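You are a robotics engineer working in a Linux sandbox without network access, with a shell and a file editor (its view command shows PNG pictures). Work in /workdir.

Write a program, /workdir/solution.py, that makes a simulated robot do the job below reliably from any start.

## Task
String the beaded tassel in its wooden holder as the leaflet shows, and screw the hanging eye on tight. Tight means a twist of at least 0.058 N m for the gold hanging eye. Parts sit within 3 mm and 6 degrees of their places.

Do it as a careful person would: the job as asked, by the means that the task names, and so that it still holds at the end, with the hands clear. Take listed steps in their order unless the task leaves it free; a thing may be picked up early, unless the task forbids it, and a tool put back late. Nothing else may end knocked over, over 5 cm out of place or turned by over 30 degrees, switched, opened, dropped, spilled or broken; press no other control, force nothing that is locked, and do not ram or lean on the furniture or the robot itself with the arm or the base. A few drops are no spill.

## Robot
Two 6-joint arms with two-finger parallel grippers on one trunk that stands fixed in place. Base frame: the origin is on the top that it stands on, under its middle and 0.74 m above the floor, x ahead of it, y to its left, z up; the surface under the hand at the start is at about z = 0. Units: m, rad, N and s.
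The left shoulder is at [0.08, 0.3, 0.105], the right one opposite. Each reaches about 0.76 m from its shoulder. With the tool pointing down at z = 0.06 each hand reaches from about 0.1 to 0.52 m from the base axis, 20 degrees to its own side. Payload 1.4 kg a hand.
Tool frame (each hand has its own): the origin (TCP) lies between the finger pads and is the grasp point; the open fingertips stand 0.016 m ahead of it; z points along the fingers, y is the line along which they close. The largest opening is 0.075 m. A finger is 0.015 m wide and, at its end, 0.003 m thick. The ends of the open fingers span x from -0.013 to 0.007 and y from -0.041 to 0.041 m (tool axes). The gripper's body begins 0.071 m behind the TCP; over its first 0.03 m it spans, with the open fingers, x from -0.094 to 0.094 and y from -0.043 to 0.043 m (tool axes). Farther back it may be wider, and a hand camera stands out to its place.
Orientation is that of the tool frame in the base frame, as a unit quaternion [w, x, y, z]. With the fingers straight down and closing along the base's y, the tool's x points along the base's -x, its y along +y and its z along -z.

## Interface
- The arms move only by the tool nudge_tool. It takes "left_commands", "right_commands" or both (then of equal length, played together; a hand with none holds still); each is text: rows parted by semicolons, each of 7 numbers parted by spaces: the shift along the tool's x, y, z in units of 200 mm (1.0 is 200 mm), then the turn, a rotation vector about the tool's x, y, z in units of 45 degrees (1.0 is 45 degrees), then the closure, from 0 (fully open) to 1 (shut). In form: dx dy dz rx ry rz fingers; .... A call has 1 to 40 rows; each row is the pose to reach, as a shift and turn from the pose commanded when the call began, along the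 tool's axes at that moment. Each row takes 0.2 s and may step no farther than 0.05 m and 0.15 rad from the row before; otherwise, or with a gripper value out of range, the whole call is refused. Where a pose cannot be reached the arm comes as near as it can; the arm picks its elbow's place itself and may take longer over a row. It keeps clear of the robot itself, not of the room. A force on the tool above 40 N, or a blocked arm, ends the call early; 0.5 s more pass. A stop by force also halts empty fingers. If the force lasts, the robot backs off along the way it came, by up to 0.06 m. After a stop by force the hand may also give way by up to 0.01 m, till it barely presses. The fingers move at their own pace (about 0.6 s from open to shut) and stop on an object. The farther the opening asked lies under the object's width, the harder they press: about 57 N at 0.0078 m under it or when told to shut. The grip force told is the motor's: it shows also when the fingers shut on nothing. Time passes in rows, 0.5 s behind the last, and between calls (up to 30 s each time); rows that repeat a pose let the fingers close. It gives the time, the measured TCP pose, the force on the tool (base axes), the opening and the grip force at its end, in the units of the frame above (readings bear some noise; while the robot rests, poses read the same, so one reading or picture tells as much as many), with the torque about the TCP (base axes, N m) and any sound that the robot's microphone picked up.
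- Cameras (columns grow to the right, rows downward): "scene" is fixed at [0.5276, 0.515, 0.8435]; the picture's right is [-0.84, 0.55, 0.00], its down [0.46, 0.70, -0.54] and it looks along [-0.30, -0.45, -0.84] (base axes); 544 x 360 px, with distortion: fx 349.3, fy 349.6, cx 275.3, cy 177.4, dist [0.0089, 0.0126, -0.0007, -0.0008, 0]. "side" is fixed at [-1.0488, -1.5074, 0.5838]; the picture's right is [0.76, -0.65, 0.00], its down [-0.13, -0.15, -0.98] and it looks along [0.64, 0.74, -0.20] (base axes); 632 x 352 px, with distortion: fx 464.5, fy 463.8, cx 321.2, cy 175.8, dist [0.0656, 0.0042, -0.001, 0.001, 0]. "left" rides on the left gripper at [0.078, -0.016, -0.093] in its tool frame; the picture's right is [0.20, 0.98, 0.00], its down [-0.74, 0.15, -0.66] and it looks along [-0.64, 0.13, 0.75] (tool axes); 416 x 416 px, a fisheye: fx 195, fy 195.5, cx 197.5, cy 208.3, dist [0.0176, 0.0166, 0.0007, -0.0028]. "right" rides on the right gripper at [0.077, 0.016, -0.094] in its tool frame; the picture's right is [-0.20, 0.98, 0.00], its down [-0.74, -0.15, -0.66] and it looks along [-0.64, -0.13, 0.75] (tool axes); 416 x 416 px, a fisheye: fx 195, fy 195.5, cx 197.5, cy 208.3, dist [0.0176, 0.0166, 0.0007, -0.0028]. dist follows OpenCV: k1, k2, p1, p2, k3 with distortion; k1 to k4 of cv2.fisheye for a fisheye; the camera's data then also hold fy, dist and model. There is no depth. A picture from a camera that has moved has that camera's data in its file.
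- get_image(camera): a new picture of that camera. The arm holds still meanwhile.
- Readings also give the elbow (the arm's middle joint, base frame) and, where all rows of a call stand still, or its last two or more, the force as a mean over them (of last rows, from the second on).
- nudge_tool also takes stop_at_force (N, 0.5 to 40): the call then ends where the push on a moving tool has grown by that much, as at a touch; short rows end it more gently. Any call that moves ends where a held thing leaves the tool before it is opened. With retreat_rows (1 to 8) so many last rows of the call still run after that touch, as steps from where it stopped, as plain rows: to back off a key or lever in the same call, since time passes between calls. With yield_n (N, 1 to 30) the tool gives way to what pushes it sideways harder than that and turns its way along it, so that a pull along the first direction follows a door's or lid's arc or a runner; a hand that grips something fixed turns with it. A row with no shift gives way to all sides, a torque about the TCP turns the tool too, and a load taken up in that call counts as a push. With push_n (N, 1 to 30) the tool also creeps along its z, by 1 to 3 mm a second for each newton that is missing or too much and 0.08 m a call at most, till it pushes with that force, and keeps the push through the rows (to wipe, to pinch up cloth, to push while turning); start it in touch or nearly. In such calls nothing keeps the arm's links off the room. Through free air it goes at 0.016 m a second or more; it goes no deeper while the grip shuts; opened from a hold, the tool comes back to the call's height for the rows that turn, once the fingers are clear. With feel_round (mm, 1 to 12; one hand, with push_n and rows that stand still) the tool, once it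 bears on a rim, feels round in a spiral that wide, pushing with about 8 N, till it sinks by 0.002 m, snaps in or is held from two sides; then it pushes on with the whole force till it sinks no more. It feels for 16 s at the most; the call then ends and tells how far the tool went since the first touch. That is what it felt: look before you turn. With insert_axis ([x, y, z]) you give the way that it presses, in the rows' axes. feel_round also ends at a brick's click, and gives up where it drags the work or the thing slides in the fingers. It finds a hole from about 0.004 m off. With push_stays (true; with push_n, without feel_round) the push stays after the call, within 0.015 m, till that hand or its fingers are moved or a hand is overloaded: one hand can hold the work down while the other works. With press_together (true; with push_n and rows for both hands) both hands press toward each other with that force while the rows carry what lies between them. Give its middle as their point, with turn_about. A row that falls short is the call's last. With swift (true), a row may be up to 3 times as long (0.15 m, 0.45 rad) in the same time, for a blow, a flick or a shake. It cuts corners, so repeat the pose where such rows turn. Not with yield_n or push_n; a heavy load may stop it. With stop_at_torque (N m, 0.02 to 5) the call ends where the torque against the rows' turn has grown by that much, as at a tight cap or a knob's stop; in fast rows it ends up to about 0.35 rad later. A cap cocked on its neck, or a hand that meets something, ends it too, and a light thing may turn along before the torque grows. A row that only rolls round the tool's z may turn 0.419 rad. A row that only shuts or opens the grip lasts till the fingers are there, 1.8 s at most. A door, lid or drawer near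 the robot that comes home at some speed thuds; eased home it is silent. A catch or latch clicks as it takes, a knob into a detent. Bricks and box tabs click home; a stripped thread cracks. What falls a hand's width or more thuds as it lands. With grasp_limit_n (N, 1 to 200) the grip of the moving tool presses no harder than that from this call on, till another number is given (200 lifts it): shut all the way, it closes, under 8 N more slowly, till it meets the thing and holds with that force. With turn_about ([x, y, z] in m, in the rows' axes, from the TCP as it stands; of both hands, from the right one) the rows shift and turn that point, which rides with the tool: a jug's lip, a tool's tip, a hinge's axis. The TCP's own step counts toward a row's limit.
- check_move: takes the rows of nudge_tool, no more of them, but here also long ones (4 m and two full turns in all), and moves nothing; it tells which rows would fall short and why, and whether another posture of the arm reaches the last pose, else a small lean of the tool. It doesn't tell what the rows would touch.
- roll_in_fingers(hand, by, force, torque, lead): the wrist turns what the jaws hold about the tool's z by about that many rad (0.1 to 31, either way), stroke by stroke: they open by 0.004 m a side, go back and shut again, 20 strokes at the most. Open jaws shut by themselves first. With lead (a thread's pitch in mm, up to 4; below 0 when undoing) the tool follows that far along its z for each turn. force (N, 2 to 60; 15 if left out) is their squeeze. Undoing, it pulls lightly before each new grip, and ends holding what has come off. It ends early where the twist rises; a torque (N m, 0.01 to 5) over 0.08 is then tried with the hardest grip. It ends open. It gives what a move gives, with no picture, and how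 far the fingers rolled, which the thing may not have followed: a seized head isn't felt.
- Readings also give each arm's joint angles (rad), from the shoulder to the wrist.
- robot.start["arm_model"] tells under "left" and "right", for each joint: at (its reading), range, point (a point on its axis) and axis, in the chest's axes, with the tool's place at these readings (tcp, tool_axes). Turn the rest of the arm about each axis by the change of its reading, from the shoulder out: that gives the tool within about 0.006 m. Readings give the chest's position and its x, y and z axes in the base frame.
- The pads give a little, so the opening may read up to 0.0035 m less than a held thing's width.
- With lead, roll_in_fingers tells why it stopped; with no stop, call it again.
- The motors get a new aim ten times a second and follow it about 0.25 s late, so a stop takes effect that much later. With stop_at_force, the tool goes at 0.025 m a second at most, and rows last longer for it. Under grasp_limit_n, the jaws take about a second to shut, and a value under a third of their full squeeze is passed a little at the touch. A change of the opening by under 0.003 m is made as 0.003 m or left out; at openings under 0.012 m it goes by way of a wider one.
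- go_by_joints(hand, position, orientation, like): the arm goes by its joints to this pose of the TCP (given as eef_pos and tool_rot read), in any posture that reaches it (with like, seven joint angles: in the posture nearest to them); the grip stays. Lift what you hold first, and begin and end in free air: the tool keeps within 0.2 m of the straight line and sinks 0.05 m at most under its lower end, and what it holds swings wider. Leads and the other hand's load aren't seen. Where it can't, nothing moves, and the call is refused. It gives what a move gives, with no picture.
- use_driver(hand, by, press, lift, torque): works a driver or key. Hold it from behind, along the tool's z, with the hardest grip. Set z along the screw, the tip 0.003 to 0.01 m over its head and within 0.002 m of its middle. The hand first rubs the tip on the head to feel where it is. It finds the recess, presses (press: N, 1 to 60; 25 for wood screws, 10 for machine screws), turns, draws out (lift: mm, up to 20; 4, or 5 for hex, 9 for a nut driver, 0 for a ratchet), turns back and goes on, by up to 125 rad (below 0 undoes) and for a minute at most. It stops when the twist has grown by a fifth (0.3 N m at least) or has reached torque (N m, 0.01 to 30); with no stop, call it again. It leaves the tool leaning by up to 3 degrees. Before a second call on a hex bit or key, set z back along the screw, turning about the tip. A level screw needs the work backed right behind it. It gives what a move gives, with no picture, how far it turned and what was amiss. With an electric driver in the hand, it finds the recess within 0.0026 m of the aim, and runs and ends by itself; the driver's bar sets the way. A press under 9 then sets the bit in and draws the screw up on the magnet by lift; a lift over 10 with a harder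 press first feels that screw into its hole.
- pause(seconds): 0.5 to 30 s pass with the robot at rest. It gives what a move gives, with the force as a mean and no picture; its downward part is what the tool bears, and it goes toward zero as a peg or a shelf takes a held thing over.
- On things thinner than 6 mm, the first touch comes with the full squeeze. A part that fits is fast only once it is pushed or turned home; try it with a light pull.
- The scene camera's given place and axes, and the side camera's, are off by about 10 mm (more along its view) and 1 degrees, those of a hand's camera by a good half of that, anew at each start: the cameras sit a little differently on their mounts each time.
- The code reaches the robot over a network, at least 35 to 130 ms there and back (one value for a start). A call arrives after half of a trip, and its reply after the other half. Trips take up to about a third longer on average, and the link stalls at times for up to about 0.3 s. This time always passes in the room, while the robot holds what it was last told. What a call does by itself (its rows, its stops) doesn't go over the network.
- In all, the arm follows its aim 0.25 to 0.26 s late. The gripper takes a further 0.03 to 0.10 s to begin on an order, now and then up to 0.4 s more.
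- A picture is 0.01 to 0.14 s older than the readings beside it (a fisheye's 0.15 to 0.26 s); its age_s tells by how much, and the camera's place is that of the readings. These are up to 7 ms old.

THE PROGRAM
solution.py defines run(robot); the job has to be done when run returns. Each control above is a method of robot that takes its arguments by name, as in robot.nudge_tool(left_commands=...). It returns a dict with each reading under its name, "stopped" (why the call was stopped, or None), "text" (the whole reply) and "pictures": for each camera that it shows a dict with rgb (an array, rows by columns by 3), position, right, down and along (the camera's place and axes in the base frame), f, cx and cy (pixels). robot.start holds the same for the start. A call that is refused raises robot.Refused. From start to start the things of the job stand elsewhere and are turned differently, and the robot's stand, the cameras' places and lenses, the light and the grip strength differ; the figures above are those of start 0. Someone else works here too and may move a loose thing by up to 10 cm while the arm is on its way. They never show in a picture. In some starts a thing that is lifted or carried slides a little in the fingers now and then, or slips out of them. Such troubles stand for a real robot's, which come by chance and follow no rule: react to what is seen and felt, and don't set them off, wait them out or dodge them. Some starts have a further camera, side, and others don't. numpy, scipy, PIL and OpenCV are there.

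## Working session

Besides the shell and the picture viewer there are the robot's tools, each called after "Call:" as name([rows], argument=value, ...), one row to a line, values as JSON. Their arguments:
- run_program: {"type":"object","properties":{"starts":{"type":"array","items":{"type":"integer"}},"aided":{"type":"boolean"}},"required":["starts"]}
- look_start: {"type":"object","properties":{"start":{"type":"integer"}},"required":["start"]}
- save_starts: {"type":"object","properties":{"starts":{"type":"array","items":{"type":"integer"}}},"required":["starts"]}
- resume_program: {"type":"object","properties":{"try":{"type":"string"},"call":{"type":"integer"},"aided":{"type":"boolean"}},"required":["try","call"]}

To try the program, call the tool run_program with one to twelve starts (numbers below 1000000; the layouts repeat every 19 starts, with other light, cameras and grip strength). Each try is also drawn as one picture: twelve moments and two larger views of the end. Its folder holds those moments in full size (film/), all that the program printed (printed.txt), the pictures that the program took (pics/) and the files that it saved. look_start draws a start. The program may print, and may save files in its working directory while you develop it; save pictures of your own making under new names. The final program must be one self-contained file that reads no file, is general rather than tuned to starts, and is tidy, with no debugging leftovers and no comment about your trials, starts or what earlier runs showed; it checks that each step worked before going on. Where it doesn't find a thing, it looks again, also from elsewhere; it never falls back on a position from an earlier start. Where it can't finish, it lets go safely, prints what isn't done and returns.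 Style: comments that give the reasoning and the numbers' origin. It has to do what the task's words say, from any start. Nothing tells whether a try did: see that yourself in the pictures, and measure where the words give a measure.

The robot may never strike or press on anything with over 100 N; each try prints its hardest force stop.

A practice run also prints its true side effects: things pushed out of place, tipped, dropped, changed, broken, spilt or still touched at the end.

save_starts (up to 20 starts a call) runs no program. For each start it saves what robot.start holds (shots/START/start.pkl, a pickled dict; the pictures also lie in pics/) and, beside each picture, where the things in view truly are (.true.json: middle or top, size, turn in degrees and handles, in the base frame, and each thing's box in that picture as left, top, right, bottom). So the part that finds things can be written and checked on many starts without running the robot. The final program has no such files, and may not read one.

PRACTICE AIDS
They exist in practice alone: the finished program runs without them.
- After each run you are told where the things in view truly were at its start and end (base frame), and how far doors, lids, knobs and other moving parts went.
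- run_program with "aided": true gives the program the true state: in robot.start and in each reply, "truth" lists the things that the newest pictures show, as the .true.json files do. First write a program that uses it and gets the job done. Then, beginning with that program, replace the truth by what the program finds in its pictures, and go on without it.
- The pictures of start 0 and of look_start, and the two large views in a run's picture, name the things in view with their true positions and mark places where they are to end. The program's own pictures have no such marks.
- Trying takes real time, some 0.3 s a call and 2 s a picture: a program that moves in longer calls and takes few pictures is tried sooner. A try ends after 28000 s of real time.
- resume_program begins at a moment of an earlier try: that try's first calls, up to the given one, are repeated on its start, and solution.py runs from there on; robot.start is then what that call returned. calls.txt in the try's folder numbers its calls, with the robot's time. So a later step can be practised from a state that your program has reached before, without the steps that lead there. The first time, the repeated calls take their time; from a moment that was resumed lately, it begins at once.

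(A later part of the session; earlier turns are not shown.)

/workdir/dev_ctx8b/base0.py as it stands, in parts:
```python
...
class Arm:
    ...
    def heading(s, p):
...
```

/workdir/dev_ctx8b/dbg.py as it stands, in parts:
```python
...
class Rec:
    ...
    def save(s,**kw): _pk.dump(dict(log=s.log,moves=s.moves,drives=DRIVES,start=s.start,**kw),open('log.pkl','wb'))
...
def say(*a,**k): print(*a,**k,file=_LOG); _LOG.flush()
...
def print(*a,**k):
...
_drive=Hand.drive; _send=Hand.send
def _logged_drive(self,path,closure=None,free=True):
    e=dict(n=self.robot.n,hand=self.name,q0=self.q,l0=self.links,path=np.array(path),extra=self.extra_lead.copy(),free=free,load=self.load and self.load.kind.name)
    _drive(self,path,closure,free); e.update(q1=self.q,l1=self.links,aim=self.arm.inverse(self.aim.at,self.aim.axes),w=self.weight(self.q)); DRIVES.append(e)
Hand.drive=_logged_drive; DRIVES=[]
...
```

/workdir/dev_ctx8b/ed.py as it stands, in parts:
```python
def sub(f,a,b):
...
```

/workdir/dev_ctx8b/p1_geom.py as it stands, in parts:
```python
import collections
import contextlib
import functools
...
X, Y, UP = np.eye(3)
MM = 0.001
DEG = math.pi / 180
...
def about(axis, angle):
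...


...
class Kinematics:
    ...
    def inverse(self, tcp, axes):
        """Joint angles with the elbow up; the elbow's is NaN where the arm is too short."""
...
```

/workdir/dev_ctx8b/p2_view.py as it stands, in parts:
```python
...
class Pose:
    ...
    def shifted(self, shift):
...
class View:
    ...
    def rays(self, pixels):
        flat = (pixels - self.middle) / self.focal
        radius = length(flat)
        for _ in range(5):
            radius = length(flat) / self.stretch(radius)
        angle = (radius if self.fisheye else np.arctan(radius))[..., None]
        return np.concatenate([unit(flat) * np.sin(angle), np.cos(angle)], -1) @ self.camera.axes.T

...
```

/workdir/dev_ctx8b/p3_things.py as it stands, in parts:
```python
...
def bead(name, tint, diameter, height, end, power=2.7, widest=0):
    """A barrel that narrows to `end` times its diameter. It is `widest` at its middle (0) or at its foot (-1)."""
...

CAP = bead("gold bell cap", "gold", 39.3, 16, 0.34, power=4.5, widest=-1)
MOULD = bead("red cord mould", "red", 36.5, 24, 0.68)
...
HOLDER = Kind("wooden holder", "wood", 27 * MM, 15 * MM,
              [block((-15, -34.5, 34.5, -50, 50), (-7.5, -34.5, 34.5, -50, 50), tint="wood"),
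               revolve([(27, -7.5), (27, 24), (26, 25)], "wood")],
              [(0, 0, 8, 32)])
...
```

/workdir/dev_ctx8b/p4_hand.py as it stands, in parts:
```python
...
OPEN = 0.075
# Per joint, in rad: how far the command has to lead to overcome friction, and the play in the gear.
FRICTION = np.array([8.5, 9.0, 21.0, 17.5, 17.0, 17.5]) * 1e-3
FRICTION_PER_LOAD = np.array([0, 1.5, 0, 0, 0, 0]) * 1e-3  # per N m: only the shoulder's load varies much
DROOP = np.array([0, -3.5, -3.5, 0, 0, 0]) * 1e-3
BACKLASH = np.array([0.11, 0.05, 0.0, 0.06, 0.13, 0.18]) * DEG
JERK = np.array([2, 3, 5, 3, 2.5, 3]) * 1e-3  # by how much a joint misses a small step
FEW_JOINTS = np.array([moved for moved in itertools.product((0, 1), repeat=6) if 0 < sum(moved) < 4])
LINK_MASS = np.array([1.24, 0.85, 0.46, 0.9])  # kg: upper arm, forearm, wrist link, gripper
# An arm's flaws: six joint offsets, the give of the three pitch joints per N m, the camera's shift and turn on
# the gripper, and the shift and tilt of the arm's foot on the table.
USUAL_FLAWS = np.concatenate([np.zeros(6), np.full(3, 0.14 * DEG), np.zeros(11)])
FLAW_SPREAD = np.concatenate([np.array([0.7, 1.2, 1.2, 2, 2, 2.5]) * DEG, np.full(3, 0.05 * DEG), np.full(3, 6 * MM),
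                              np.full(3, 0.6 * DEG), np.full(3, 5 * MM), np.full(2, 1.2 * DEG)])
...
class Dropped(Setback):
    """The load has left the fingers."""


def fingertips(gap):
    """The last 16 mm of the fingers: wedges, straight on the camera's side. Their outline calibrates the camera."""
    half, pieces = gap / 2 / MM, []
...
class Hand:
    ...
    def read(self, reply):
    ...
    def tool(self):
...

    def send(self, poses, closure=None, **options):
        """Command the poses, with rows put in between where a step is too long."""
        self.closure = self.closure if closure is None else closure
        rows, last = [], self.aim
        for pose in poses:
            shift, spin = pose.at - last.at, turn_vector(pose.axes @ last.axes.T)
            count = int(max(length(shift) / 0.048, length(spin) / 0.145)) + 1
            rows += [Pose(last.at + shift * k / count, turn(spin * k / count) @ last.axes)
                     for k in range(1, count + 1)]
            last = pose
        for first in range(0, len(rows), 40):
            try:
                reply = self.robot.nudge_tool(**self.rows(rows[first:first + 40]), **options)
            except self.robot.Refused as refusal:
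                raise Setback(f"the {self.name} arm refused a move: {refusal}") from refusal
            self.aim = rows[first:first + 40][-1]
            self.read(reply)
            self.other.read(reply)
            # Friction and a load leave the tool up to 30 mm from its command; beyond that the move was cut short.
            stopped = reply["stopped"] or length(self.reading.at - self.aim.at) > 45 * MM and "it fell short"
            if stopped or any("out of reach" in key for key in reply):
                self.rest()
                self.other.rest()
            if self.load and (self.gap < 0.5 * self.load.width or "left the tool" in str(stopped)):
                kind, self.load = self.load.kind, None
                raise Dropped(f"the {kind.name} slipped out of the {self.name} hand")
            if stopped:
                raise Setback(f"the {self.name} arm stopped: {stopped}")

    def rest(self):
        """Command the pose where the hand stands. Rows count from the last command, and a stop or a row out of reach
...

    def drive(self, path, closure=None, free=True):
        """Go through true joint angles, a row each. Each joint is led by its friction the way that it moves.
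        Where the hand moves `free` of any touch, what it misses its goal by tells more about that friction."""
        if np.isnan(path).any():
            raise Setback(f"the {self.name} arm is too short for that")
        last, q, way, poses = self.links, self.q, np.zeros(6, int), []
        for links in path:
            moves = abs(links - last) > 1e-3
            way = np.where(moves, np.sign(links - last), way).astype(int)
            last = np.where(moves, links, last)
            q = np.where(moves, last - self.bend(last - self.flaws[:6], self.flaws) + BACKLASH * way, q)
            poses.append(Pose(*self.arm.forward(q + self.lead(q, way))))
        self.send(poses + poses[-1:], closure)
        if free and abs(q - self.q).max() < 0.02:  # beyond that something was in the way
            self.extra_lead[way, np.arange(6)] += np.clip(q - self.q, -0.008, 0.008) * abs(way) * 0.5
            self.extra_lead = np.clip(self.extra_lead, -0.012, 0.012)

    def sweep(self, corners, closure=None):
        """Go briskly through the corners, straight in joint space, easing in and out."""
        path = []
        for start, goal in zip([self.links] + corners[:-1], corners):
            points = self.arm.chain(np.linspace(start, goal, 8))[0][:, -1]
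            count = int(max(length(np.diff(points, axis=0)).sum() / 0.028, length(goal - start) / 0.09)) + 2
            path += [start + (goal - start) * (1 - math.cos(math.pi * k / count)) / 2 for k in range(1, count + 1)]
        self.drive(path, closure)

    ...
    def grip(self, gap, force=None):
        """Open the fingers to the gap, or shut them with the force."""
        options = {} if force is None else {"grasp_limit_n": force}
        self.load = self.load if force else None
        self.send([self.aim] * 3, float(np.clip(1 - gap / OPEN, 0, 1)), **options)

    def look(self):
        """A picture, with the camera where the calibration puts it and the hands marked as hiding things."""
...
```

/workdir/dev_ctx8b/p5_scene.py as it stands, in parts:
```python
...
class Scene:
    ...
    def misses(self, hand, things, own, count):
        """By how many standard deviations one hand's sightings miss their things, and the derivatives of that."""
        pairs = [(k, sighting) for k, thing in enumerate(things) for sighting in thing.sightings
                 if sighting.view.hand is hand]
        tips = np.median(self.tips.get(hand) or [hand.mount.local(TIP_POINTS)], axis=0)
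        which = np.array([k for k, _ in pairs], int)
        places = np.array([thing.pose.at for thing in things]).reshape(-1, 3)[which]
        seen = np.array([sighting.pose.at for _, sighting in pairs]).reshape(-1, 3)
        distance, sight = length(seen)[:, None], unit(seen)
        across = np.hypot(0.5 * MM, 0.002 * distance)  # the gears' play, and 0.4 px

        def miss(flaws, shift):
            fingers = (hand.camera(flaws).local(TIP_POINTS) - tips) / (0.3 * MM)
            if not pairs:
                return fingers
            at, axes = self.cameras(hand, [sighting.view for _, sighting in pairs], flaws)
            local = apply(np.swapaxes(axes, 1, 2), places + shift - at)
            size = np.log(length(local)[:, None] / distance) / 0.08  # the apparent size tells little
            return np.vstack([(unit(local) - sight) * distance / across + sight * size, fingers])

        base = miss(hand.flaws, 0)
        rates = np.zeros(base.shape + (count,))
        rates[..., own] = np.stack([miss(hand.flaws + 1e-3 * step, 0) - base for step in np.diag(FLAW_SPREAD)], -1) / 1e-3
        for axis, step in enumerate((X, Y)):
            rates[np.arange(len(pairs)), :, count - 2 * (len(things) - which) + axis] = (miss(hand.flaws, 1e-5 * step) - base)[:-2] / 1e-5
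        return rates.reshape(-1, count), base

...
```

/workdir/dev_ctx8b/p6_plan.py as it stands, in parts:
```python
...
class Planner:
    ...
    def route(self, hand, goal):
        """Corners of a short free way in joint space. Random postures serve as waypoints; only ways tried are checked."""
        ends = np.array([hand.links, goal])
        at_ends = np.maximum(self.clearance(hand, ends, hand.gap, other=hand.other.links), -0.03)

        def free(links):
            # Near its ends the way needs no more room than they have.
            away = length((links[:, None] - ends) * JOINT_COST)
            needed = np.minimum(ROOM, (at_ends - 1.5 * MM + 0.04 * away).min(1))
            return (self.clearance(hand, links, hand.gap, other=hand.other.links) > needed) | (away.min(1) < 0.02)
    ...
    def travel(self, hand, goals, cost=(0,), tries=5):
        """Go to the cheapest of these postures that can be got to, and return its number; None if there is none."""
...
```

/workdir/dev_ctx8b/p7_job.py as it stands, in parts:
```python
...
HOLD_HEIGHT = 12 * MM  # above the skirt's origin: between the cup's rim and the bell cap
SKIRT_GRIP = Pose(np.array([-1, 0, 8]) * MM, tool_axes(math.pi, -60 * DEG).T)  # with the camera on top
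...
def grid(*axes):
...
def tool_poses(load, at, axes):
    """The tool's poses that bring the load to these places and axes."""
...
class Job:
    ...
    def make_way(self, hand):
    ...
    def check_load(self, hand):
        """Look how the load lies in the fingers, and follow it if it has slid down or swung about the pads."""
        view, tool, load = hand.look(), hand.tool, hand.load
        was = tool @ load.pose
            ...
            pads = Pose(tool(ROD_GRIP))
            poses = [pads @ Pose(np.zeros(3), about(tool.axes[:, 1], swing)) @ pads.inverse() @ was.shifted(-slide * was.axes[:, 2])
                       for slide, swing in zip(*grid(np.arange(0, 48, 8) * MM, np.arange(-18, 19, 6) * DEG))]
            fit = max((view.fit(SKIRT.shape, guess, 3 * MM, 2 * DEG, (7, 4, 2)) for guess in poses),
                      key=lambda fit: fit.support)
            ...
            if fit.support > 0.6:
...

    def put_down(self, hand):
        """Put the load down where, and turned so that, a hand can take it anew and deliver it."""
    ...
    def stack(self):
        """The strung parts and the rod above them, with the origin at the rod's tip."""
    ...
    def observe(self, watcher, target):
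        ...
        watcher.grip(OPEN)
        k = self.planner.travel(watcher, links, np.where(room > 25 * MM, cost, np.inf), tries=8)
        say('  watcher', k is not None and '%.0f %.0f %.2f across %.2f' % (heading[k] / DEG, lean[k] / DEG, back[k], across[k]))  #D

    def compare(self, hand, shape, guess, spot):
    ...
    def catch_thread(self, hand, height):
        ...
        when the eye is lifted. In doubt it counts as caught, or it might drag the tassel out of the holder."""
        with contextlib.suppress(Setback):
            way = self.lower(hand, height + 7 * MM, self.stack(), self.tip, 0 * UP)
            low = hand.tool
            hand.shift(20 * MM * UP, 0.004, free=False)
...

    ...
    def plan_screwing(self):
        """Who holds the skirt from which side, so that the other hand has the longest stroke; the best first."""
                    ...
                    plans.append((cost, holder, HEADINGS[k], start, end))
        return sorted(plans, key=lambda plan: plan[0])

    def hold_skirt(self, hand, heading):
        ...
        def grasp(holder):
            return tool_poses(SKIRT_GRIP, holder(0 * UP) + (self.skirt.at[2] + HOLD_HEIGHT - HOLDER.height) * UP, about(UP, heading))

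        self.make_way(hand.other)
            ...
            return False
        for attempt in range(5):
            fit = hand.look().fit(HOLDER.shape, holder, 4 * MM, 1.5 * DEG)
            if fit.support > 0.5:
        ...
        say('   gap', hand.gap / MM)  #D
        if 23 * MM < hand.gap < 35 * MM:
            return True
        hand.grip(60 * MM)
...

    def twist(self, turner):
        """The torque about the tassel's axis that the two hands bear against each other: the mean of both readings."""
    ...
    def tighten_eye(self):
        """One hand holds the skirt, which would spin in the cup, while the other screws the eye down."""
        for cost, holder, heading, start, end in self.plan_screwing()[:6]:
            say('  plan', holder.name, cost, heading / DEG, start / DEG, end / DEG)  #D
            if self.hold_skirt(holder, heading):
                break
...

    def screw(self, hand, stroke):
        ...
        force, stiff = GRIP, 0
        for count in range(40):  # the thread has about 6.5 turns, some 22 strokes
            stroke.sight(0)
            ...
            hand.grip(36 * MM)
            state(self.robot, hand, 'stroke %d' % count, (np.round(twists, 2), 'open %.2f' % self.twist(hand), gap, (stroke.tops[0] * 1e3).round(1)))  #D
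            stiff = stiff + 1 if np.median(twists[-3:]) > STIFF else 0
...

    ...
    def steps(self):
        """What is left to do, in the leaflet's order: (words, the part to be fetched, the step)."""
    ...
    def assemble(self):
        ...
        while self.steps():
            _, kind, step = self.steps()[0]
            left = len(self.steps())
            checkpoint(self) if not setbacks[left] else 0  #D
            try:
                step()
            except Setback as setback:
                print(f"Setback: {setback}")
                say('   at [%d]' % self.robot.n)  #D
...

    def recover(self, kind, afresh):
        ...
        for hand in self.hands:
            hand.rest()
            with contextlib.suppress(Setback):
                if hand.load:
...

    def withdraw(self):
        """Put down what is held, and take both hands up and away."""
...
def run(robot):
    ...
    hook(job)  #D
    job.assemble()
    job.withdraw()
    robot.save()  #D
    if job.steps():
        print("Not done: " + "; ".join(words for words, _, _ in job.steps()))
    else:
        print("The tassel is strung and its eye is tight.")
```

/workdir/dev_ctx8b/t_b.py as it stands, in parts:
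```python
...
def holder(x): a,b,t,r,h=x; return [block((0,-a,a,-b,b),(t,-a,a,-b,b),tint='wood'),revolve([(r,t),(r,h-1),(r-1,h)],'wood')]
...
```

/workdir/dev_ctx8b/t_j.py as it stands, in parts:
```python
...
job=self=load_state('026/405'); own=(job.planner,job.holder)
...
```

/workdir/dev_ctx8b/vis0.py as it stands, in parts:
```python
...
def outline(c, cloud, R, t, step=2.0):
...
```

```bash
cd /workdir/dev; cat ed.py; cat > /tmp/e.py <<'EOF'
from ed import *

sub('p1_geom.py', 'import collections\n', '''"""Strings the beaded tassel in its holder and screws the hanging eye on tight.

1. Survey. The hand cameras find the parts by colour and outline. The same pictures calibrate the arms, whose
   readings are some degrees off.
2. Stringing, in the leaflet's order: skirt, bell cap, mould, spacer, green bead, spacer, white bead, black bead, eye.
   Each part is looked at again right before it is taken. The bores leave under 1 mm of play on the rod, so the
   carrying hand's camera and the other hand's, at right angles to it, centre the part before it goes down.
3. Screwing. One hand holds the skirt, and the other turns the eye in strokes till both feel the twist.

Each step is checked by the fingers' gap or in a picture. One that fails raises a Setback: the hands rise, look what
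has become of the part, and try again.

The numbers: sizes and colours of the parts and of the gripper are measured in the hand cameras' pictures, the joints'
friction and play from commanded against read angles. Limits and tolerances are from the robot's description. No
place of a thing is built in. Units are m, rad and N unless a comment says otherwise.
"""
import collections
''')

sub('p3_things.py', 'CAP = bead(', '# Sizes in mm. These profiles are the ones that fit the parts\' outlines in close pictures.\nCAP = bead(')

sub('p4_hand.py', '''# Per joint, in rad: how far the command has to lead to overcome friction, and the play in the gear.
FRICTION = np.array([8.5, 9.0, 21.0, 17.5, 17.0, 17.5]) * 1e-3
FRICTION_PER_LOAD = np.array([0, 1.5, 0, 0, 0, 0]) * 1e-3  # per N m: only the shoulder's load varies much
DROOP = np.array([0, -3.5, -3.5, 0, 0, 0]) * 1e-3
BACKLASH = np.array([0.11, 0.05, 0.0, 0.06, 0.13, 0.18]) * DEG
''', '''# Per joint, in rad. A joint stops short of its command by FRICTION, either way, about a middle that is DROOP.
FRICTION = np.array([8.5, 9.0, 21.0, 17.5, 17.0, 17.5]) * 1e-3
FRICTION_PER_LOAD = np.array([0, 1.5, 0, 0, 0, 0]) * 1e-3  # per N m: only the shoulder's load varies much
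DROOP = np.array([0, -3.5, -3.5, 0, 0, 0]) * 1e-3
BACKLASH = np.array([0.11, 0.05, 0.0, 0.06, 0.13, 0.18]) * DEG  # by how much the camera trails the motor's reading
''')
sub('p4_hand.py', '''LINK_MASS = np.array([1.24, 0.85, 0.46, 0.9])  # kg: upper arm, forearm, wrist link, gripper
# An arm's flaws: six joint offsets, the give of the three pitch joints per N m, the camera's shift and turn on
# the gripper, and the shift and tilt of the arm's foot on the table.
''', '''LINK_MASS = np.array([1.24, 0.85, 0.46, 0.9])  # kg, estimated: upper arm, forearm, wrist link, gripper
# An arm's flaws: six joint offsets, the give of the three pitch joints per N m, the camera's shift and turn on
# the gripper, and the shift and tilt of the arm's foot on the table. The spreads add up to the 2 to 6 degrees by
# which the tool may be off its readings; the camera's are the stated 6 mm and 0.6 degrees.
''')
sub('p4_hand.py', 'def drive(self, path, closure=None, free=True):', 'def drive(self, path, free=True):')
sub('p4_hand.py', 'self.send(poses + poses[-1:], closure)', 'self.send(poses + poses[-1:])')
sub('p4_hand.py', 'def sweep(self, corners, closure=None):', 'def sweep(self, corners):')
sub('p4_hand.py', 'self.drive(path, closure)', 'self.drive(path)')
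sub('p4_hand.py', '''    def send(self, poses, closure=None, **options):
        """Command the poses, with rows put in between where a step is too long."""
        self.closure = self.closure if closure is None else closure
''', '''    def send(self, poses, **options):
        """Command the poses, with rows put in between where a step is over a row's 0.05 m or 0.15 rad."""
''')
sub('p4_hand.py', '''        self.send([self.aim] * 3, float(np.clip(1 - gap / OPEN, 0, 1)), **options)''',
 '''        self.closure = float(np.clip(1 - gap / OPEN, 0, 1))
        self.send([self.aim] * 3, **options)''')
sub('p4_hand.py', '''    """The load has left the fingers."""
''', '''    """The load has left the fingers."""


FAILURES = Setback, ValueError, cv2.error  # the last two where a picture or a reading leaves nothing to compute with
''')

sub('p5_scene.py', '''        rates[..., own] = np.stack([miss(hand.flaws + 1e-3 * step, 0) - base for step in np.diag(FLAW_SPREAD)], -1) / 1e-3
        for axis, step in enumerate((X, Y)):
            rates[np.arange(len(pairs)), :, count - 2 * (len(things) - which) + axis] = (miss(hand.flaws, 1e-5 * step) - base)[:-2] / 1e-5
''', '''        changes = [miss(hand.flaws + 1e-3 * step, 0) - base for step in np.diag(FLAW_SPREAD)]
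        rates[..., own] = np.stack(changes, -1) / 1e-3
        for axis, step in enumerate((X, Y)):
            columns = count - 2 * (len(things) - which) + axis
            rates[np.arange(len(pairs)), :, columns] = (miss(hand.flaws, 1e-5 * step) - base)[:-2] / 1e-5
''')
sub('p6_plan.py', '''"""Corners of a short free way in joint space. Random postures serve as waypoints; only ways tried are checked."""''',
 '''"""The corners of a short free way in joint space, or None. Random postures serve as waypoints, and only
        the legs of the shortest way so far are checked."""''')

sub('p7_job.py', '''            poses = [pads @ Pose(np.zeros(3), about(tool.axes[:, 1], swing)) @ pads.inverse() @ was.shifted(-slide * was.axes[:, 2])
                       for slide, swing in zip(*grid(np.arange(0, 48, 8) * MM, np.arange(-18, 19, 6) * DEG))]
''', '''            slid = [pads.inverse() @ was.shifted(-slide * was.axes[:, 2]) for slide in np.arange(0, 48, 8) * MM]
            swung = [Pose(pads.at, axes) for axes in about(tool.axes[:, 1], np.arange(-18, 19, 6) * DEG)]
            poses = [swing @ slide for slide in slid for swing in swung]
''')
sub('p7_job.py', '''        k = self.planner.travel(watcher, links, np.where(room > 25 * MM, cost, np.inf), tries=8)
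        say('  watcher', k is not None and '%.0f %.0f %.2f across %.2f' % (heading[k] / DEG, lean[k] / DEG, back[k], across[k]))  #D
''', '''        self.planner.travel(watcher, links, np.where(room > 25 * MM, cost, np.inf), tries=8)
''')
sub('p7_job.py', '''            return tool_poses(SKIRT_GRIP, holder(0 * UP) + (self.skirt.at[2] + HOLD_HEIGHT - HOLDER.height) * UP, about(UP, heading))
''', '''            spot = holder.at + (self.skirt.at[2] + HOLD_HEIGHT - HOLDER.height) * UP
            return tool_poses(SKIRT_GRIP, spot, about(UP, heading))
''')
sub('p7_job.py', "        for attempt in range(5):\n            fit = hand.look()", "        for _ in range(5):\n            fit = hand.look()")
sub('p7_job.py', '''        if 23 * MM < hand.gap < 35 * MM:
''', '''        if 23 * MM < hand.gap < 35 * MM:  # the skirt is 24 to 35 mm thick here; the cap has 39 and the cup 54
''')
sub('p7_job.py', '''        for cost, holder, heading, start, end in self.plan_screwing()[:6]:
            say('  plan', holder.name, cost, heading / DEG, start / DEG, end / DEG)  #D
''', '''        for holder, heading, start, end in self.plan_screwing()[:6]:
            say('  plan', holder.name, heading / DEG, start / DEG, end / DEG)  #D
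''')
sub('p7_job.py', "        return sorted(plans, key=lambda plan: plan[0])", "        return [plan for _, *plan in sorted(plans, key=lambda plan: plan[0])]")
sub('p7_job.py', "        for count in range(40):  # the thread has about 6.5 turns, some 22 strokes", "        for _ in range(40):  # 4.5 mm of thread at a pitch of 0.7 mm take some 22 strokes of 110 degrees")
sub('p7_job.py', "'stroke %d' % count", "'stroke %d' % _")
sub('p7_job.py', '''            _, kind, step = self.steps()[0]
            left = len(self.steps())
''', '''            (*_, step), left = self.steps()[0], len(self.steps())
''')
sub('p7_job.py', "            except Setback as setback:\n                print(f\"Setback: {setback}\")", "            except FAILURES as setback:\n                print(f\"Setback: {setback}\")")
sub('p7_job.py', "            hand.rest()\n            with contextlib.suppress(Setback):", "            with contextlib.suppress(*FAILURES):\n                hand.rest()")
sub('p7_job.py', "afresh:\n            with contextlib.suppress(Setback):", "afresh:\n            with contextlib.suppress(*FAILURES):")
sub('p7_job.py', "            with contextlib.suppress(Setback):\n                if hand.load:\n                    self.put_down(hand)", "            with contextlib.suppress(*FAILURES):\n                if hand.load:\n                    self.put_down(hand)")
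sub('p7_job.py', "            with contextlib.suppress(Setback):\n                hand.grip(OPEN)\n                self.make_way(hand)", "            with contextlib.suppress(*FAILURES):\n                hand.grip(OPEN)\n                self.make_way(hand)")
sub('p7_job.py', '''    job.assemble()
    job.withdraw()
    robot.save()  #D
    if job.steps():
        print("Not done: " + "; ".join(words for words, _, _ in job.steps()))
    else:
        print("The tassel is strung and its eye is tight.")''', '''    try:
        job.assemble()
    finally:
        job.withdraw()
        robot.save()  #D
        left = "; ".join(words for words, _, _ in job.steps())
        print(f"Not done: {left}." if left else "The tassel is strung and its eye is tight.")''')

sub('dbg.py', 'def _logged_drive(self,path,closure=None,free=True):', 'def _logged_drive(self,path,free=True):')
sub('dbg.py', '_drive(self,path,closure,free)', '_drive(self,path,free)')
s=open('e10.py').read().replace('path,closure=None,free','path,free').replace('path,closure,free','path,free'); open('e10.py','w').write(s)
EOF
PYTHONPATH=.:$PYTHONPATH python3 /tmp/e.py; ./mkfinal.sh; grep -n "send(\|sweep(\|closure" p*.py
```

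```text
def sub(f,a,b):
    s=open(f).read(); assert s.count(a)==1,(f,s.count(a),a); open(f,'w').write(s.replace(a,b))
def cut(f,a,b,new):
    s=open(f).read(); assert s.count(a)==1,(f,s.count(a),a); i=s.index(a); j=s.index(b,i+1) if b else len(s); open(f,'w').write(s[:i]+new+s[j:])
1880 lines 98328 chars
UNDEFINED set()
p4_hand.py:65:        self.aim, self.closure = self.reading, 0.0
p4_hand.py:140:        numbers = [(*step.at / 0.2, *turn_vector(step.axes) / (45 * DEG), self.closure) for step in steps]
p4_hand.py:143:    def send(self, poses, **options):
p4_hand.py:192:        self.send(poses + poses[-1:])
p4_hand.py:197:    def sweep(self, corners):
p4_hand.py:254:        self.closure = float(np.clip(1 - gap / OPEN, 0, 1))
p4_hand.py:255:        self.send([self.aim] * 3, **options)
p6_plan.py:115:                    hand.sweep(corners)
p7_job.py:162:            hand.sweep([PARK])
p7_job.py:165:                hand.sweep([posture])
p7_job.py:169:            hand.sweep([PARK])
```

Call:
run_program(starts=[100,101,102,103,104,105,106,107,108,109,110,111])

```text
start 100: the program ran to its end; ended at 929 s after 735 calls; force stops 0; side effects: none; picture: runs/051_start100/film.png
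truly, at the start (base frame, m): red tassel skirt middle [0.399, 0.217, 0.099], turned 129.0 degrees; gold bell cap middle [0.371, -0.137, 0.008], turned -166.0 degrees; red cord mould middle [0.093, -0.154, 0.012], turned -34.0 degrees; gold spacer ring middle [0.238, -0.272, 0.005], turned -168.0 degrees; green bead middle [0.249, -0.06, 0.011], turned 8.0 degrees; gold spacer ring middle [0.232, 0.112, 0.005], turned -47.0 degrees; white bead middle [0.24, -0.134, 0.009], turned -167.0 degrees; black bead middle [0.503, 0.339, 0.008], turned 63.0 degrees; gold hanging eye middle [0.414, 0.003, 0.009], turned 170.0 degrees; beaded tassel leaflet middle [0.603, 0.041, 0.133], turned -102.0 degrees
truly, at the end (base frame, m): red tassel skirt middle [0.318, 0.05, 0.107], turned 86.0 degrees; gold bell cap middle [0.318, 0.05, 0.094], turned -167.0 degrees; red cord mould middle [0.317, 0.05, 0.114], turned 2.0 degrees; gold spacer ring middle [0.317, 0.05, 0.13], turned -124.0 degrees; green bead middle [0.317, 0.05, 0.145], turned 13.0 degrees; gold spacer ring middle [0.317, 0.05, 0.16], turned -52.0 degrees; white bead middle [0.317, 0.049, 0.174], turned -140.0 degrees; black bead middle [0.317, 0.049, 0.19], turned 63.0 degrees; gold hanging eye middle [0.318, 0.05, 0.214], turned 103.0 degrees
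Setback: the gold hanging eye slipped out of the right hand
The tassel is strung and its eye is tight.

start 101: the program ran to its end; ended at 853 s after 632 calls; force stops 0; side effects: none; picture: runs/051_start101/film.png
truly, at the start (base frame, m): red tassel skirt middle [0.368, -0.008, 0.099], turned 8.0 degrees; gold bell cap middle [0.088, 0.069, 0.008], turned -179.0 degrees; red cord mould middle [0.326, -0.122, 0.012], turned 7.0 degrees; gold spacer ring middle [0.247, 0.178, 0.005], turned -180.0 degrees; green bead middle [0.401, 0.125, 0.011], turned 27.0 degrees; gold spacer ring middle [0.432, 0.438, 0.005], turned 158.0 degrees; white bead middle [0.484, -0.02, 0.009], turned 43.0 degrees; black bead middle [0.263, 0.073, 0.008], turned -79.0 degrees; gold hanging eye middle [0.178, -0.162, 0.009], turned 66.0 degrees; beaded tassel leaflet middle [0.582, 0.284, 0.133], turned -88.0 degrees
truly, at the end (base frame, m): red tassel skirt middle [0.318, 0.15, 0.107], turned 52.0 degrees; gold bell cap middle [0.317, 0.15, 0.094], turned -134.0 degrees; red cord mould middle [0.317, 0.149, 0.114], turned 49.0 degrees; gold spacer ring middle [0.317, 0.149, 0.13], turned -176.0 degrees; green bead middle [0.318, 0.15, 0.145], turned 4.0 degrees; gold spacer ring middle [0.318, 0.149, 0.16], turned 123.0 degrees; white bead middle [0.318, 0.149, 0.174], turned -37.0 degrees; black bead middle [0.318, 0.149, 0.19], turned -75.0 degrees; gold hanging eye middle [0.318, 0.15, 0.214], turned 91.0 degrees; beaded tassel leaflet middle [0.582, 0.284, 0.133], turned -88.0 degrees
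The tassel is strung and its eye is tight.

start 102: the program ran to its end; ended at 1198 s after 1015 calls; force stops 0; side effects: none; picture: runs/051_start102/film.png
truly, at the start (base frame, m): red tassel skirt middle [0.23, -0.105, 0.099], turned -152.0 degrees; gold bell cap middle [0.315, -0.356, 0.008], turned -17.0 degrees; red cord mould middle [0.177, -0.232, 0.012], turned 102.0 degrees; gold spacer ring middle [0.08, -0.005, 0.005], turned 126.0 degrees; green bead middle [0.276, 0.205, 0.011], turned 73.0 degrees; gold spacer ring middle [0.155, -0.02, 0.005], turned -76.0 degrees; white bead middle [0.429, -0.096, 0.009], turned -9.0 degrees; black bead middle [0.482, 0.258, 0.008], turned 174.0 degrees; gold hanging eye middle [0.27, -0.217, 0.009], turned 93.0 degrees; beaded tassel leaflet middle [0.598, -0.037, 0.133], turned -91.0 degrees
truly, at the end (base frame, m): red tassel skirt middle [0.267, 0.0, 0.107], turned -126.0 degrees; gold bell cap middle [0.267, -0.001, 0.094], turned 66.0 degrees; red cord mould middle [0.267, 0.0, 0.114], turned 133.0 degrees; gold spacer ring middle [0.267, 0.0, 0.16], turned -176.0 degrees; green bead middle [0.267, 0.0, 0.145], turned 55.0 degrees; gold spacer ring middle [0.267, 0.0, 0.13], turned -82.0 degrees; white bead middle [0.267, 0.0, 0.174], turned 33.0 degrees; black bead middle [0.267, 0.0, 0.19], turned 140.0 degrees; gold hanging eye middle [0.267, 0.0, 0.214], turned 98.0 degrees
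Setback: the gold spacer ring missed the rod
Setback: the gold spacer ring missed the rod
Setback: the gold spacer ring missed the rod
The tassel is strung and its eye is tight.

start 103: the program ran to its end; ended at 968 s after 772 calls; force stops 0; side effects: none; picture: runs/051_start103/film.png
truly, at the start (base frame, m): red tassel skirt middle [0.299, 0.393, 0.099], turned 120.0 degrees; gold bell cap middle [0.238, 0.279, 0.008], turned -16.0 degrees; red cord mould middle [0.303, 0.29, 0.012], turned -121.0 degrees; gold spacer ring middle [0.237, 0.036, 0.005], turned 97.0 degrees; green bead middle [0.393, 0.342, 0.011], turned 144.0 degrees; gold spacer ring middle [0.282, 0.454, 0.005], turned 69.0 degrees; white bead middle [0.107, 0.18, 0.009], turned -49.0 degrees; black bead middle [0.393, 0.063, 0.008], turned -9.0 degrees; gold hanging eye middle [0.321, 0.012, 0.009], turned -57.0 degrees; beaded tassel leaflet middle [0.579, 0.09, 0.133], turned -95.0 degrees
truly, at the end (base frame, m): red tassel skirt middle [0.316, 0.15, 0.107], turned 59.0 degrees; gold bell cap middle [0.316, 0.149, 0.094], turned -77.0 degrees; red cord mould middle [0.316, 0.15, 0.114], turned -154.0 degrees; gold spacer ring middle [0.316, 0.149, 0.16], turned 118.0 degrees; green bead middle [0.316, 0.149, 0.145], turned 94.0 degrees; gold spacer ring middle [0.316, 0.149, 0.13], turned -19.0 degrees; white bead middle [0.316, 0.149, 0.174], turned -16.0 degrees; black bead middle [0.316, 0.149, 0.19], turned 46.0 degrees; gold hanging eye middle [0.316, 0.15, 0.214], turned -25.0 degrees; beaded tassel leaflet middle [0.579, 0.09, 0.133], turned -95.0 degrees
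The tassel is strung and its eye is tight.

start 104: the program ran to its end; ended at 981 s after 729 calls; force stops 0; side effects: none; picture: runs/051_start104/film.png
truly, at the start (base frame, m): red tassel skirt middle [0.336, 0.253, 0.099], turned 128.0 degrees; gold bell cap middle [0.423, -0.055, 0.008], turned -23.0 degrees; red cord mould middle [0.121, -0.052, 0.012], turned 97.0 degrees; gold spacer ring middle [0.335, -0.007, 0.005], turned -27.0 degrees; green bead middle [0.348, -0.176, 0.011], turned 125.0 degrees; gold spacer ring middle [0.279, 0.138, 0.005], turned -160.0 degrees; white bead middle [0.342, -0.238, 0.009], turned 113.0 degrees; black bead middle [0.207, 0.02, 0.008], turned 28.0 degrees; gold hanging eye middle [0.291, -0.244, 0.009], turned -55.0 degrees; beaded tassel leaflet middle [0.58, -0.117, 0.133], turned -85.0 degrees
truly, at the end (base frame, m): red tassel skirt middle [0.267, -0.101, 0.107], turned 89.0 degrees; gold bell cap middle [0.267, -0.1, 0.094], turned -16.0 degrees; red cord mould middle [0.267, -0.1, 0.114], turned 74.0 degrees; gold spacer ring middle [0.267, -0.1, 0.131], turned -27.0 degrees; green bead middle [0.267, -0.1, 0.145], turned 162.0 degrees; gold spacer ring middle [0.267, -0.1, 0.16], turned -168.0 degrees; white bead middle [0.266, -0.1, 0.174], turned 155.0 degrees; black bead middle [0.266, -0.1, 0.19], turned 19.0 degrees; gold hanging eye middle [0.267, -0.101, 0.214], turned 31.0 degrees; beaded tassel leaflet middle [0.58, -0.117, 0.133], turned -85.0 degrees
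The tassel is strung and its eye is tight.

start 105: the program ran to its end; ended at 1023 s after 807 calls; force stops 0; side effects: none; picture: runs/051_start105/film.png
truly, at the start (base frame, m): red tassel skirt middle [0.08, -0.023, 0.099], turned 85.0 degrees; gold bell cap middle [0.399, -0.024, 0.008], turned -17.0 degrees; red cord mould middle [0.336, -0.236, 0.012], turned 163.0 degrees; gold spacer ring middle [0.199, -0.197, 0.005], turned 86.0 degrees; green bead middle [0.297, 0.221, 0.011], turned 159.0 degrees; gold spacer ring middle [0.276, 0.155, 0.005], turned -41.0 degrees; white bead middle [0.197, -0.125, 0.009], turned 27.0 degrees; black bead middle [0.41, 0.316, 0.008], turned 159.0 degrees; gold hanging eye middle [0.488, -0.274, 0.009], turned 83.0 degrees; beaded tassel leaflet middle [0.635, -0.107, 0.133], turned -88.0 degrees
truly, at the end (base frame, m): red tassel skirt middle [0.316, 0.0, 0.107], turned 59.0 degrees; gold bell cap middle [0.317, 0.0, 0.094], turned -37.0 degrees; red cord mould middle [0.317, 0.0, 0.114], turned -148.0 degrees; gold spacer ring middle [0.317, 0.0, 0.13], turned 113.0 degrees; green bead middle [0.316, 0.001, 0.145], turned 132.0 degrees; gold spacer ring middle [0.316, 0.001, 0.16], turned -55.0 degrees; white bead middle [0.316, 0.001, 0.174], turned 52.0 degrees; black bead middle [0.316, 0.001, 0.19], turned 94.0 degrees; gold hanging eye middle [0.316, 0.0, 0.214], turned 91.0 degrees
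Setback: the black bead slipped out of the left hand
The tassel is strung and its eye is tight.

start 106: the program ran to its end; ended at 1003 s after 736 calls; force stops 0; side effects: none; picture: runs/051_start106/film.png
truly, at the start (base frame, m): red tassel skirt middle [0.207, -0.054, 0.099], turned -50.0 degrees; gold bell cap middle [0.372, 0.111, 0.008], turned 14.0 degrees; red cord mould middle [0.296, 0.12, 0.012], turned 41.0 degrees; gold spacer ring middle [0.424, -0.234, 0.005], turned -116.0 degrees; green bead middle [0.22, 0.002, 0.011], turned 174.0 degrees; gold spacer ring middle [0.1, 0.01, 0.005], turned 142.0 degrees; white bead middle [0.421, 0.013, 0.009], turned -50.0 degrees; black bead middle [0.312, 0.303, 0.008], turned 95.0 degrees; gold hanging eye middle [0.453, -0.164, 0.009], turned -7.0 degrees; beaded tassel leaflet middle [0.641, -0.05, 0.133], turned -90.0 degrees
truly, at the end (base frame, m): red tassel skirt middle [0.317, -0.05, 0.107], turned -68.0 degrees; gold bell cap middle [0.317, -0.05, 0.094], turned 14.0 degrees; red cord mould middle [0.317, -0.05, 0.114], turned 29.0 degrees; gold spacer ring middle [0.317, -0.05, 0.16], turned -73.0 degrees; green bead middle [0.317, -0.05, 0.145], turned 164.0 degrees; gold spacer ring middle [0.317, -0.05, 0.13], turned -98.0 degrees; white bead middle [0.317, -0.05, 0.174], turned -69.0 degrees; black bead middle [0.317, -0.05, 0.19], turned 75.0 degrees; gold hanging eye middle [0.317, -0.05, 0.214], turned 71.0 degrees
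The tassel is strung and its eye is tight.

start 107: the program ran to its end; ended at 940 s after 703 calls; force stops 0; side effects: none; picture: runs/051_start107/film.png
truly, at the start (base frame, m): red tassel skirt middle [0.368, 0.339, 0.099], turned -4.0 degrees; gold bell cap middle [0.329, 0.186, 0.008], turned -153.0 degrees; red cord mould middle [0.259, -0.297, 0.012], turned 35.0 degrees; gold spacer ring middle [0.133, 0.136, 0.005], turned -42.0 degrees; green bead middle [0.355, -0.097, 0.011], turned 61.0 degrees; gold spacer ring middle [0.239, 0.155, 0.005], turned 128.0 degrees; white bead middle [0.382, -0.007, 0.009], turned 63.0 degrees; gold hanging eye middle [0.289, -0.17, 0.009], turned -99.0 degrees; beaded tassel leaflet middle [0.581, -0.011, 0.133], turned -71.0 degrees
truly, at the end (base frame, m): red tassel skirt middle [0.317, 0.05, 0.107], turned -67.0 degrees; gold bell cap middle [0.318, 0.051, 0.094], turned 173.0 degrees; red cord mould middle [0.317, 0.051, 0.114], turned 94.0 degrees; gold spacer ring middle [0.317, 0.051, 0.16], turned -73.0 degrees; green bead middle [0.318, 0.051, 0.145], turned 58.0 degrees; gold spacer ring middle [0.317, 0.051, 0.13], turned 102.0 degrees; white bead middle [0.317, 0.051, 0.174], turned 67.0 degrees; black bead middle [0.317, 0.051, 0.19], turned 64.0 degrees; gold hanging eye middle [0.318, 0.05, 0.214], turned -30.0 degrees
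The tassel is strung and its eye is tight.

start 108: the program ran to its end; ended at 919 s after 719 calls; force stops 0; side effects: none; picture: runs/051_start108/film.png
truly, at the start (base frame, m): red tassel skirt middle [0.313, 0.385, 0.099], turned 164.0 degrees; gold bell cap middle [0.227, 0.246, 0.008], turned 11.0 degrees; red cord mould middle [0.387, -0.032, 0.012], turned -158.0 degrees; gold spacer ring middle [0.083, -0.096, 0.005], turned 37.0 degrees; green bead middle [0.201, 0.173, 0.011], turned -91.0 degrees; gold spacer ring middle [0.358, 0.303, 0.005], turned -137.0 degrees; white bead middle [0.231, 0.055, 0.009], turned -47.0 degrees; black bead middle [0.317, 0.164, 0.008], turned 76.0 degrees; gold hanging eye middle [0.338, -0.126, 0.009], turned -158.0 degrees; beaded tassel leaflet middle [0.561, 0.161, 0.133], turned -91.0 degrees
truly, at the end (base frame, m): red tassel skirt middle [0.317, 0.049, 0.107], turned 96.0 degrees; gold bell cap middle [0.317, 0.05, 0.094], turned -46.0 degrees; red cord mould middle [0.316, 0.05, 0.114], turned -159.0 degrees; gold spacer ring middle [0.317, 0.05, 0.16], turned 90.0 degrees; green bead middle [0.317, 0.05, 0.145], turned -114.0 degrees; gold spacer ring middle [0.317, 0.05, 0.13], turned 176.0 degrees; white bead middle [0.317, 0.05, 0.174], turned -67.0 degrees; black bead middle [0.317, 0.05, 0.19], turned 134.0 degrees; gold hanging eye middle [0.317, 0.049, 0.214], turned 59.0 degrees; beaded tassel leaflet middle [0.561, 0.161, 0.133], turned -91.0 degrees
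The tassel is strung and its eye is tight.

start 109: the program ran to its end; ended at 1139 s after 1060 calls; force stops 0; side effects: none; picture: runs/051_start109/film.png
truly, at the start (base frame, m): red tassel skirt middle [0.407, -0.216, 0.099], turned -144.0 degrees; gold bell cap middle [0.284, -0.205, 0.008], turned -17.0 degrees; red cord mould middle [0.403, 0.108, 0.012], turned -16.0 degrees; gold spacer ring middle [0.149, -0.231, 0.005], turned -36.0 degrees; green bead middle [0.184, 0.134, 0.011], turned -12.0 degrees; gold spacer ring middle [0.26, 0.25, 0.005], turned 50.0 degrees; white bead middle [0.271, 0.152, 0.009], turned 103.0 degrees; black bead middle [0.402, 0.175, 0.008], turned -35.0 degrees; gold hanging eye middle [0.311, -0.084, 0.009], turned -95.0 degrees; beaded tassel leaflet middle [0.591, 0.14, 0.133], turned -83.0 degrees
truly, at the end (base frame, m): red tassel skirt middle [0.316, 0.05, 0.107], turned -99.0 degrees; gold bell cap middle [0.316, 0.05, 0.094], turned 6.0 degrees; red cord mould middle [0.316, 0.05, 0.114], turned -21.0 degrees; gold spacer ring middle [0.316, 0.05, 0.13], turned 48.0 degrees; green bead middle [0.316, 0.05, 0.145], turned -24.0 degrees; gold spacer ring middle [0.316, 0.05, 0.16], turned 6.0 degrees; white bead middle [0.316, 0.05, 0.174], turned 105.0 degrees; black bead middle [0.316, 0.05, 0.19], turned -27.0 degrees; gold hanging eye middle [0.317, 0.05, 0.214], turned -12.0 degrees; beaded tassel leaflet middle [0.591, 0.14, 0.133], turned -83.0 degrees
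The tassel is strung and its eye is tight.

start 110: the program ran to its end; ended at 1021 s after 764 calls; force stops 0; side effects: none; picture: runs/051_start110/film.png
truly, at the start (base frame, m): red tassel skirt middle [0.321, 0.201, 0.099], turned -10.0 degrees; gold bell cap middle [0.246, 0.15, 0.008], turned 111.0 degrees; red cord mould middle [0.357, 0.026, 0.012], turned 160.0 degrees; gold spacer ring middle [0.258, -0.216, 0.005], turned -61.0 degrees; green bead middle [0.175, 0.19, 0.011], turned 65.0 degrees; gold spacer ring middle [0.235, 0.33, 0.005], turned 40.0 degrees; white bead middle [0.22, -0.045, 0.009], turned 37.0 degrees; black bead middle [0.412, 0.015, 0.008], turned -99.0 degrees; gold hanging eye middle [0.298, -0.09, 0.009], turned 85.0 degrees; beaded tassel leaflet middle [0.583, -0.035, 0.133], turned -87.0 degrees
truly, at the end (base frame, m): red tassel skirt middle [0.267, 0.05, 0.107], turned -34.0 degrees; gold bell cap middle [0.268, 0.05, 0.094], turned 110.0 degrees; red cord mould middle [0.268, 0.05, 0.114], turned 169.0 degrees; gold spacer ring middle [0.268, 0.051, 0.16], turned -25.0 degrees; green bead middle [0.268, 0.051, 0.145], turned 56.0 degrees; gold spacer ring middle [0.268, 0.051, 0.13], turned -34.0 degrees; white bead middle [0.268, 0.051, 0.174], turned 51.0 degrees; black bead middle [0.268, 0.051, 0.19], turned -94.0 degrees; gold hanging eye middle [0.267, 0.05, 0.214], turned 87.0 degrees
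The tassel is strung and its eye is tight.

start 111: the program ran to its end; ended at 905 s after 654 calls; force stops 0; side effects: none; picture: runs/051_start111/film.png
truly, at the start (base frame, m): red tassel skirt middle [0.203, -0.117, 0.099], turned -79.0 degrees; gold bell cap middle [0.42, -0.228, 0.008], turned 75.0 degrees; red cord mould middle [0.118, 0.022, 0.012], turned 76.0 degrees; gold spacer ring middle [0.476, -0.302, 0.005], turned 22.0 degrees; green bead middle [0.196, 0.098, 0.011], turned 18.0 degrees; gold spacer ring middle [0.347, -0.009, 0.005], turned 158.0 degrees; white bead middle [0.337, -0.071, 0.009], turned 124.0 degrees; black bead middle [0.266, 0.185, 0.008], turned -40.0 degrees; gold hanging eye middle [0.18, -0.043, 0.009], turned -52.0 degrees; beaded tassel leaflet middle [0.587, 0.032, 0.133], turned -91.0 degrees
truly, at the end (base frame, m): red tassel skirt middle [0.267, 0.001, 0.107], turned -87.0 degrees; gold bell cap middle [0.267, 0.001, 0.094], turned 107.0 degrees; red cord mould middle [0.267, 0.001, 0.114], turned 36.0 degrees; gold spacer ring middle [0.266, 0.001, 0.16], turned 62.0 degrees; green bead middle [0.266, 0.001, 0.145], turned 7.0 degrees; gold spacer ring middle [0.266, 0.001, 0.13], turned 128.0 degrees; white bead middle [0.266, 0.001, 0.174], turned 124.0 degrees; black bead middle [0.266, 0.001, 0.19], turned -75.0 degrees; gold hanging eye middle [0.267, 0.001, 0.214], turned -58.0 degrees
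The tassel is strung and its eye is tight.
```

```bash
cd /workdir; rm -rf dev_ctx9a; cp -r dev dev_ctx9a; cp solution.py solution_051.py.bak; ls runs/051_start102 runs/051_start102/film; ls runs/051_start102/pics | wc -l; head -c 1500 runs/051_start102/calls.txt; df -h /workdir | tail -1
```

```text
runs/051_start102:
calls.txt
film
film.png
pics
printed.txt
solution.py

runs/051_start102/film:
00_0s.png
01_37s.png
02_89s.png
03_130s.png
04_186s.png
05_265s.png
06_423s.png
07_580s.png
08_713s.png
09_840s.png
10_1034s.png
11_1198s.png
418
1 2.2 s nudge_tool
2 4.4 s nudge_tool
3 6.6 s nudge_tool
4 9.0 s nudge_tool
5 12.8 s nudge_tool
6 12.9 s get_image
7 18.2 s nudge_tool
8 18.3 s get_image
9 23.1 s nudge_tool
10 23.2 s get_image
11 28.6 s nudge_tool
12 28.7 s get_image
13 32.1 s nudge_tool
14 32.2 s get_image
15 36.8 s nudge_tool
16 36.9 s get_image
17 42.5 s nudge_tool
18 46.1 s nudge_tool
19 46.2 s get_image
20 51.3 s nudge_tool
21 51.4 s get_image
22 56.5 s nudge_tool
23 56.6 s get_image
24 62.1 s nudge_tool
25 62.2 s get_image
26 65.8 s nudge_tool
27 66.0 s get_image
28 70.7 s nudge_tool
29 70.8 s get_image
30 76.4 s nudge_tool
31 78.6 s check_move
32 80.0 s nudge_tool
33 80.1 s check_move
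34 83.3 s check_move
35 89.1 s nudge_tool
36 89.2 s get_image
37 89.9 s check_move
38 91.5 s nudge_tool
39 92.5 s nudge_tool
40 93.5 s nudge_tool
41 94.9 s nudge_tool
42 96.9 s nudge_tool
43 97.0 s get_image
44 97.2 s check_move
45 97.3 s check_move
46 99.9 s nudge_tool
47 100.0 s get_image
48 101.3 s nudge_tool
49 101.4 s check_move
50 102.4 s check_move
51 108.6 s nudge_tool
52 108.7 s get_image
53 108.9 s get_image
54 110.7 s nudge_tool
55 111.7 s nudge_tool
56 112.7 s nudge_tool
57 112.8 s get_image
58 113.0 s get_image
59 116.3 s nudge_tool
60 116.4 s get_image
61 116.6 s get_image
62 118.7 s nudge_tool
63 120.1 s nudge_tool
64 121.9 s nudge_tool
65 122.0 s get_image
66 122.1 s get_image
67 122.5 s check_move
68 122.8 s check_move
69 128.6 s nudge_tool
70 128.7 s check_move
71 130.1 s nudge_tool
72 130.2 s check_mov/dev/vda        252G   13G   70G  15% /
```

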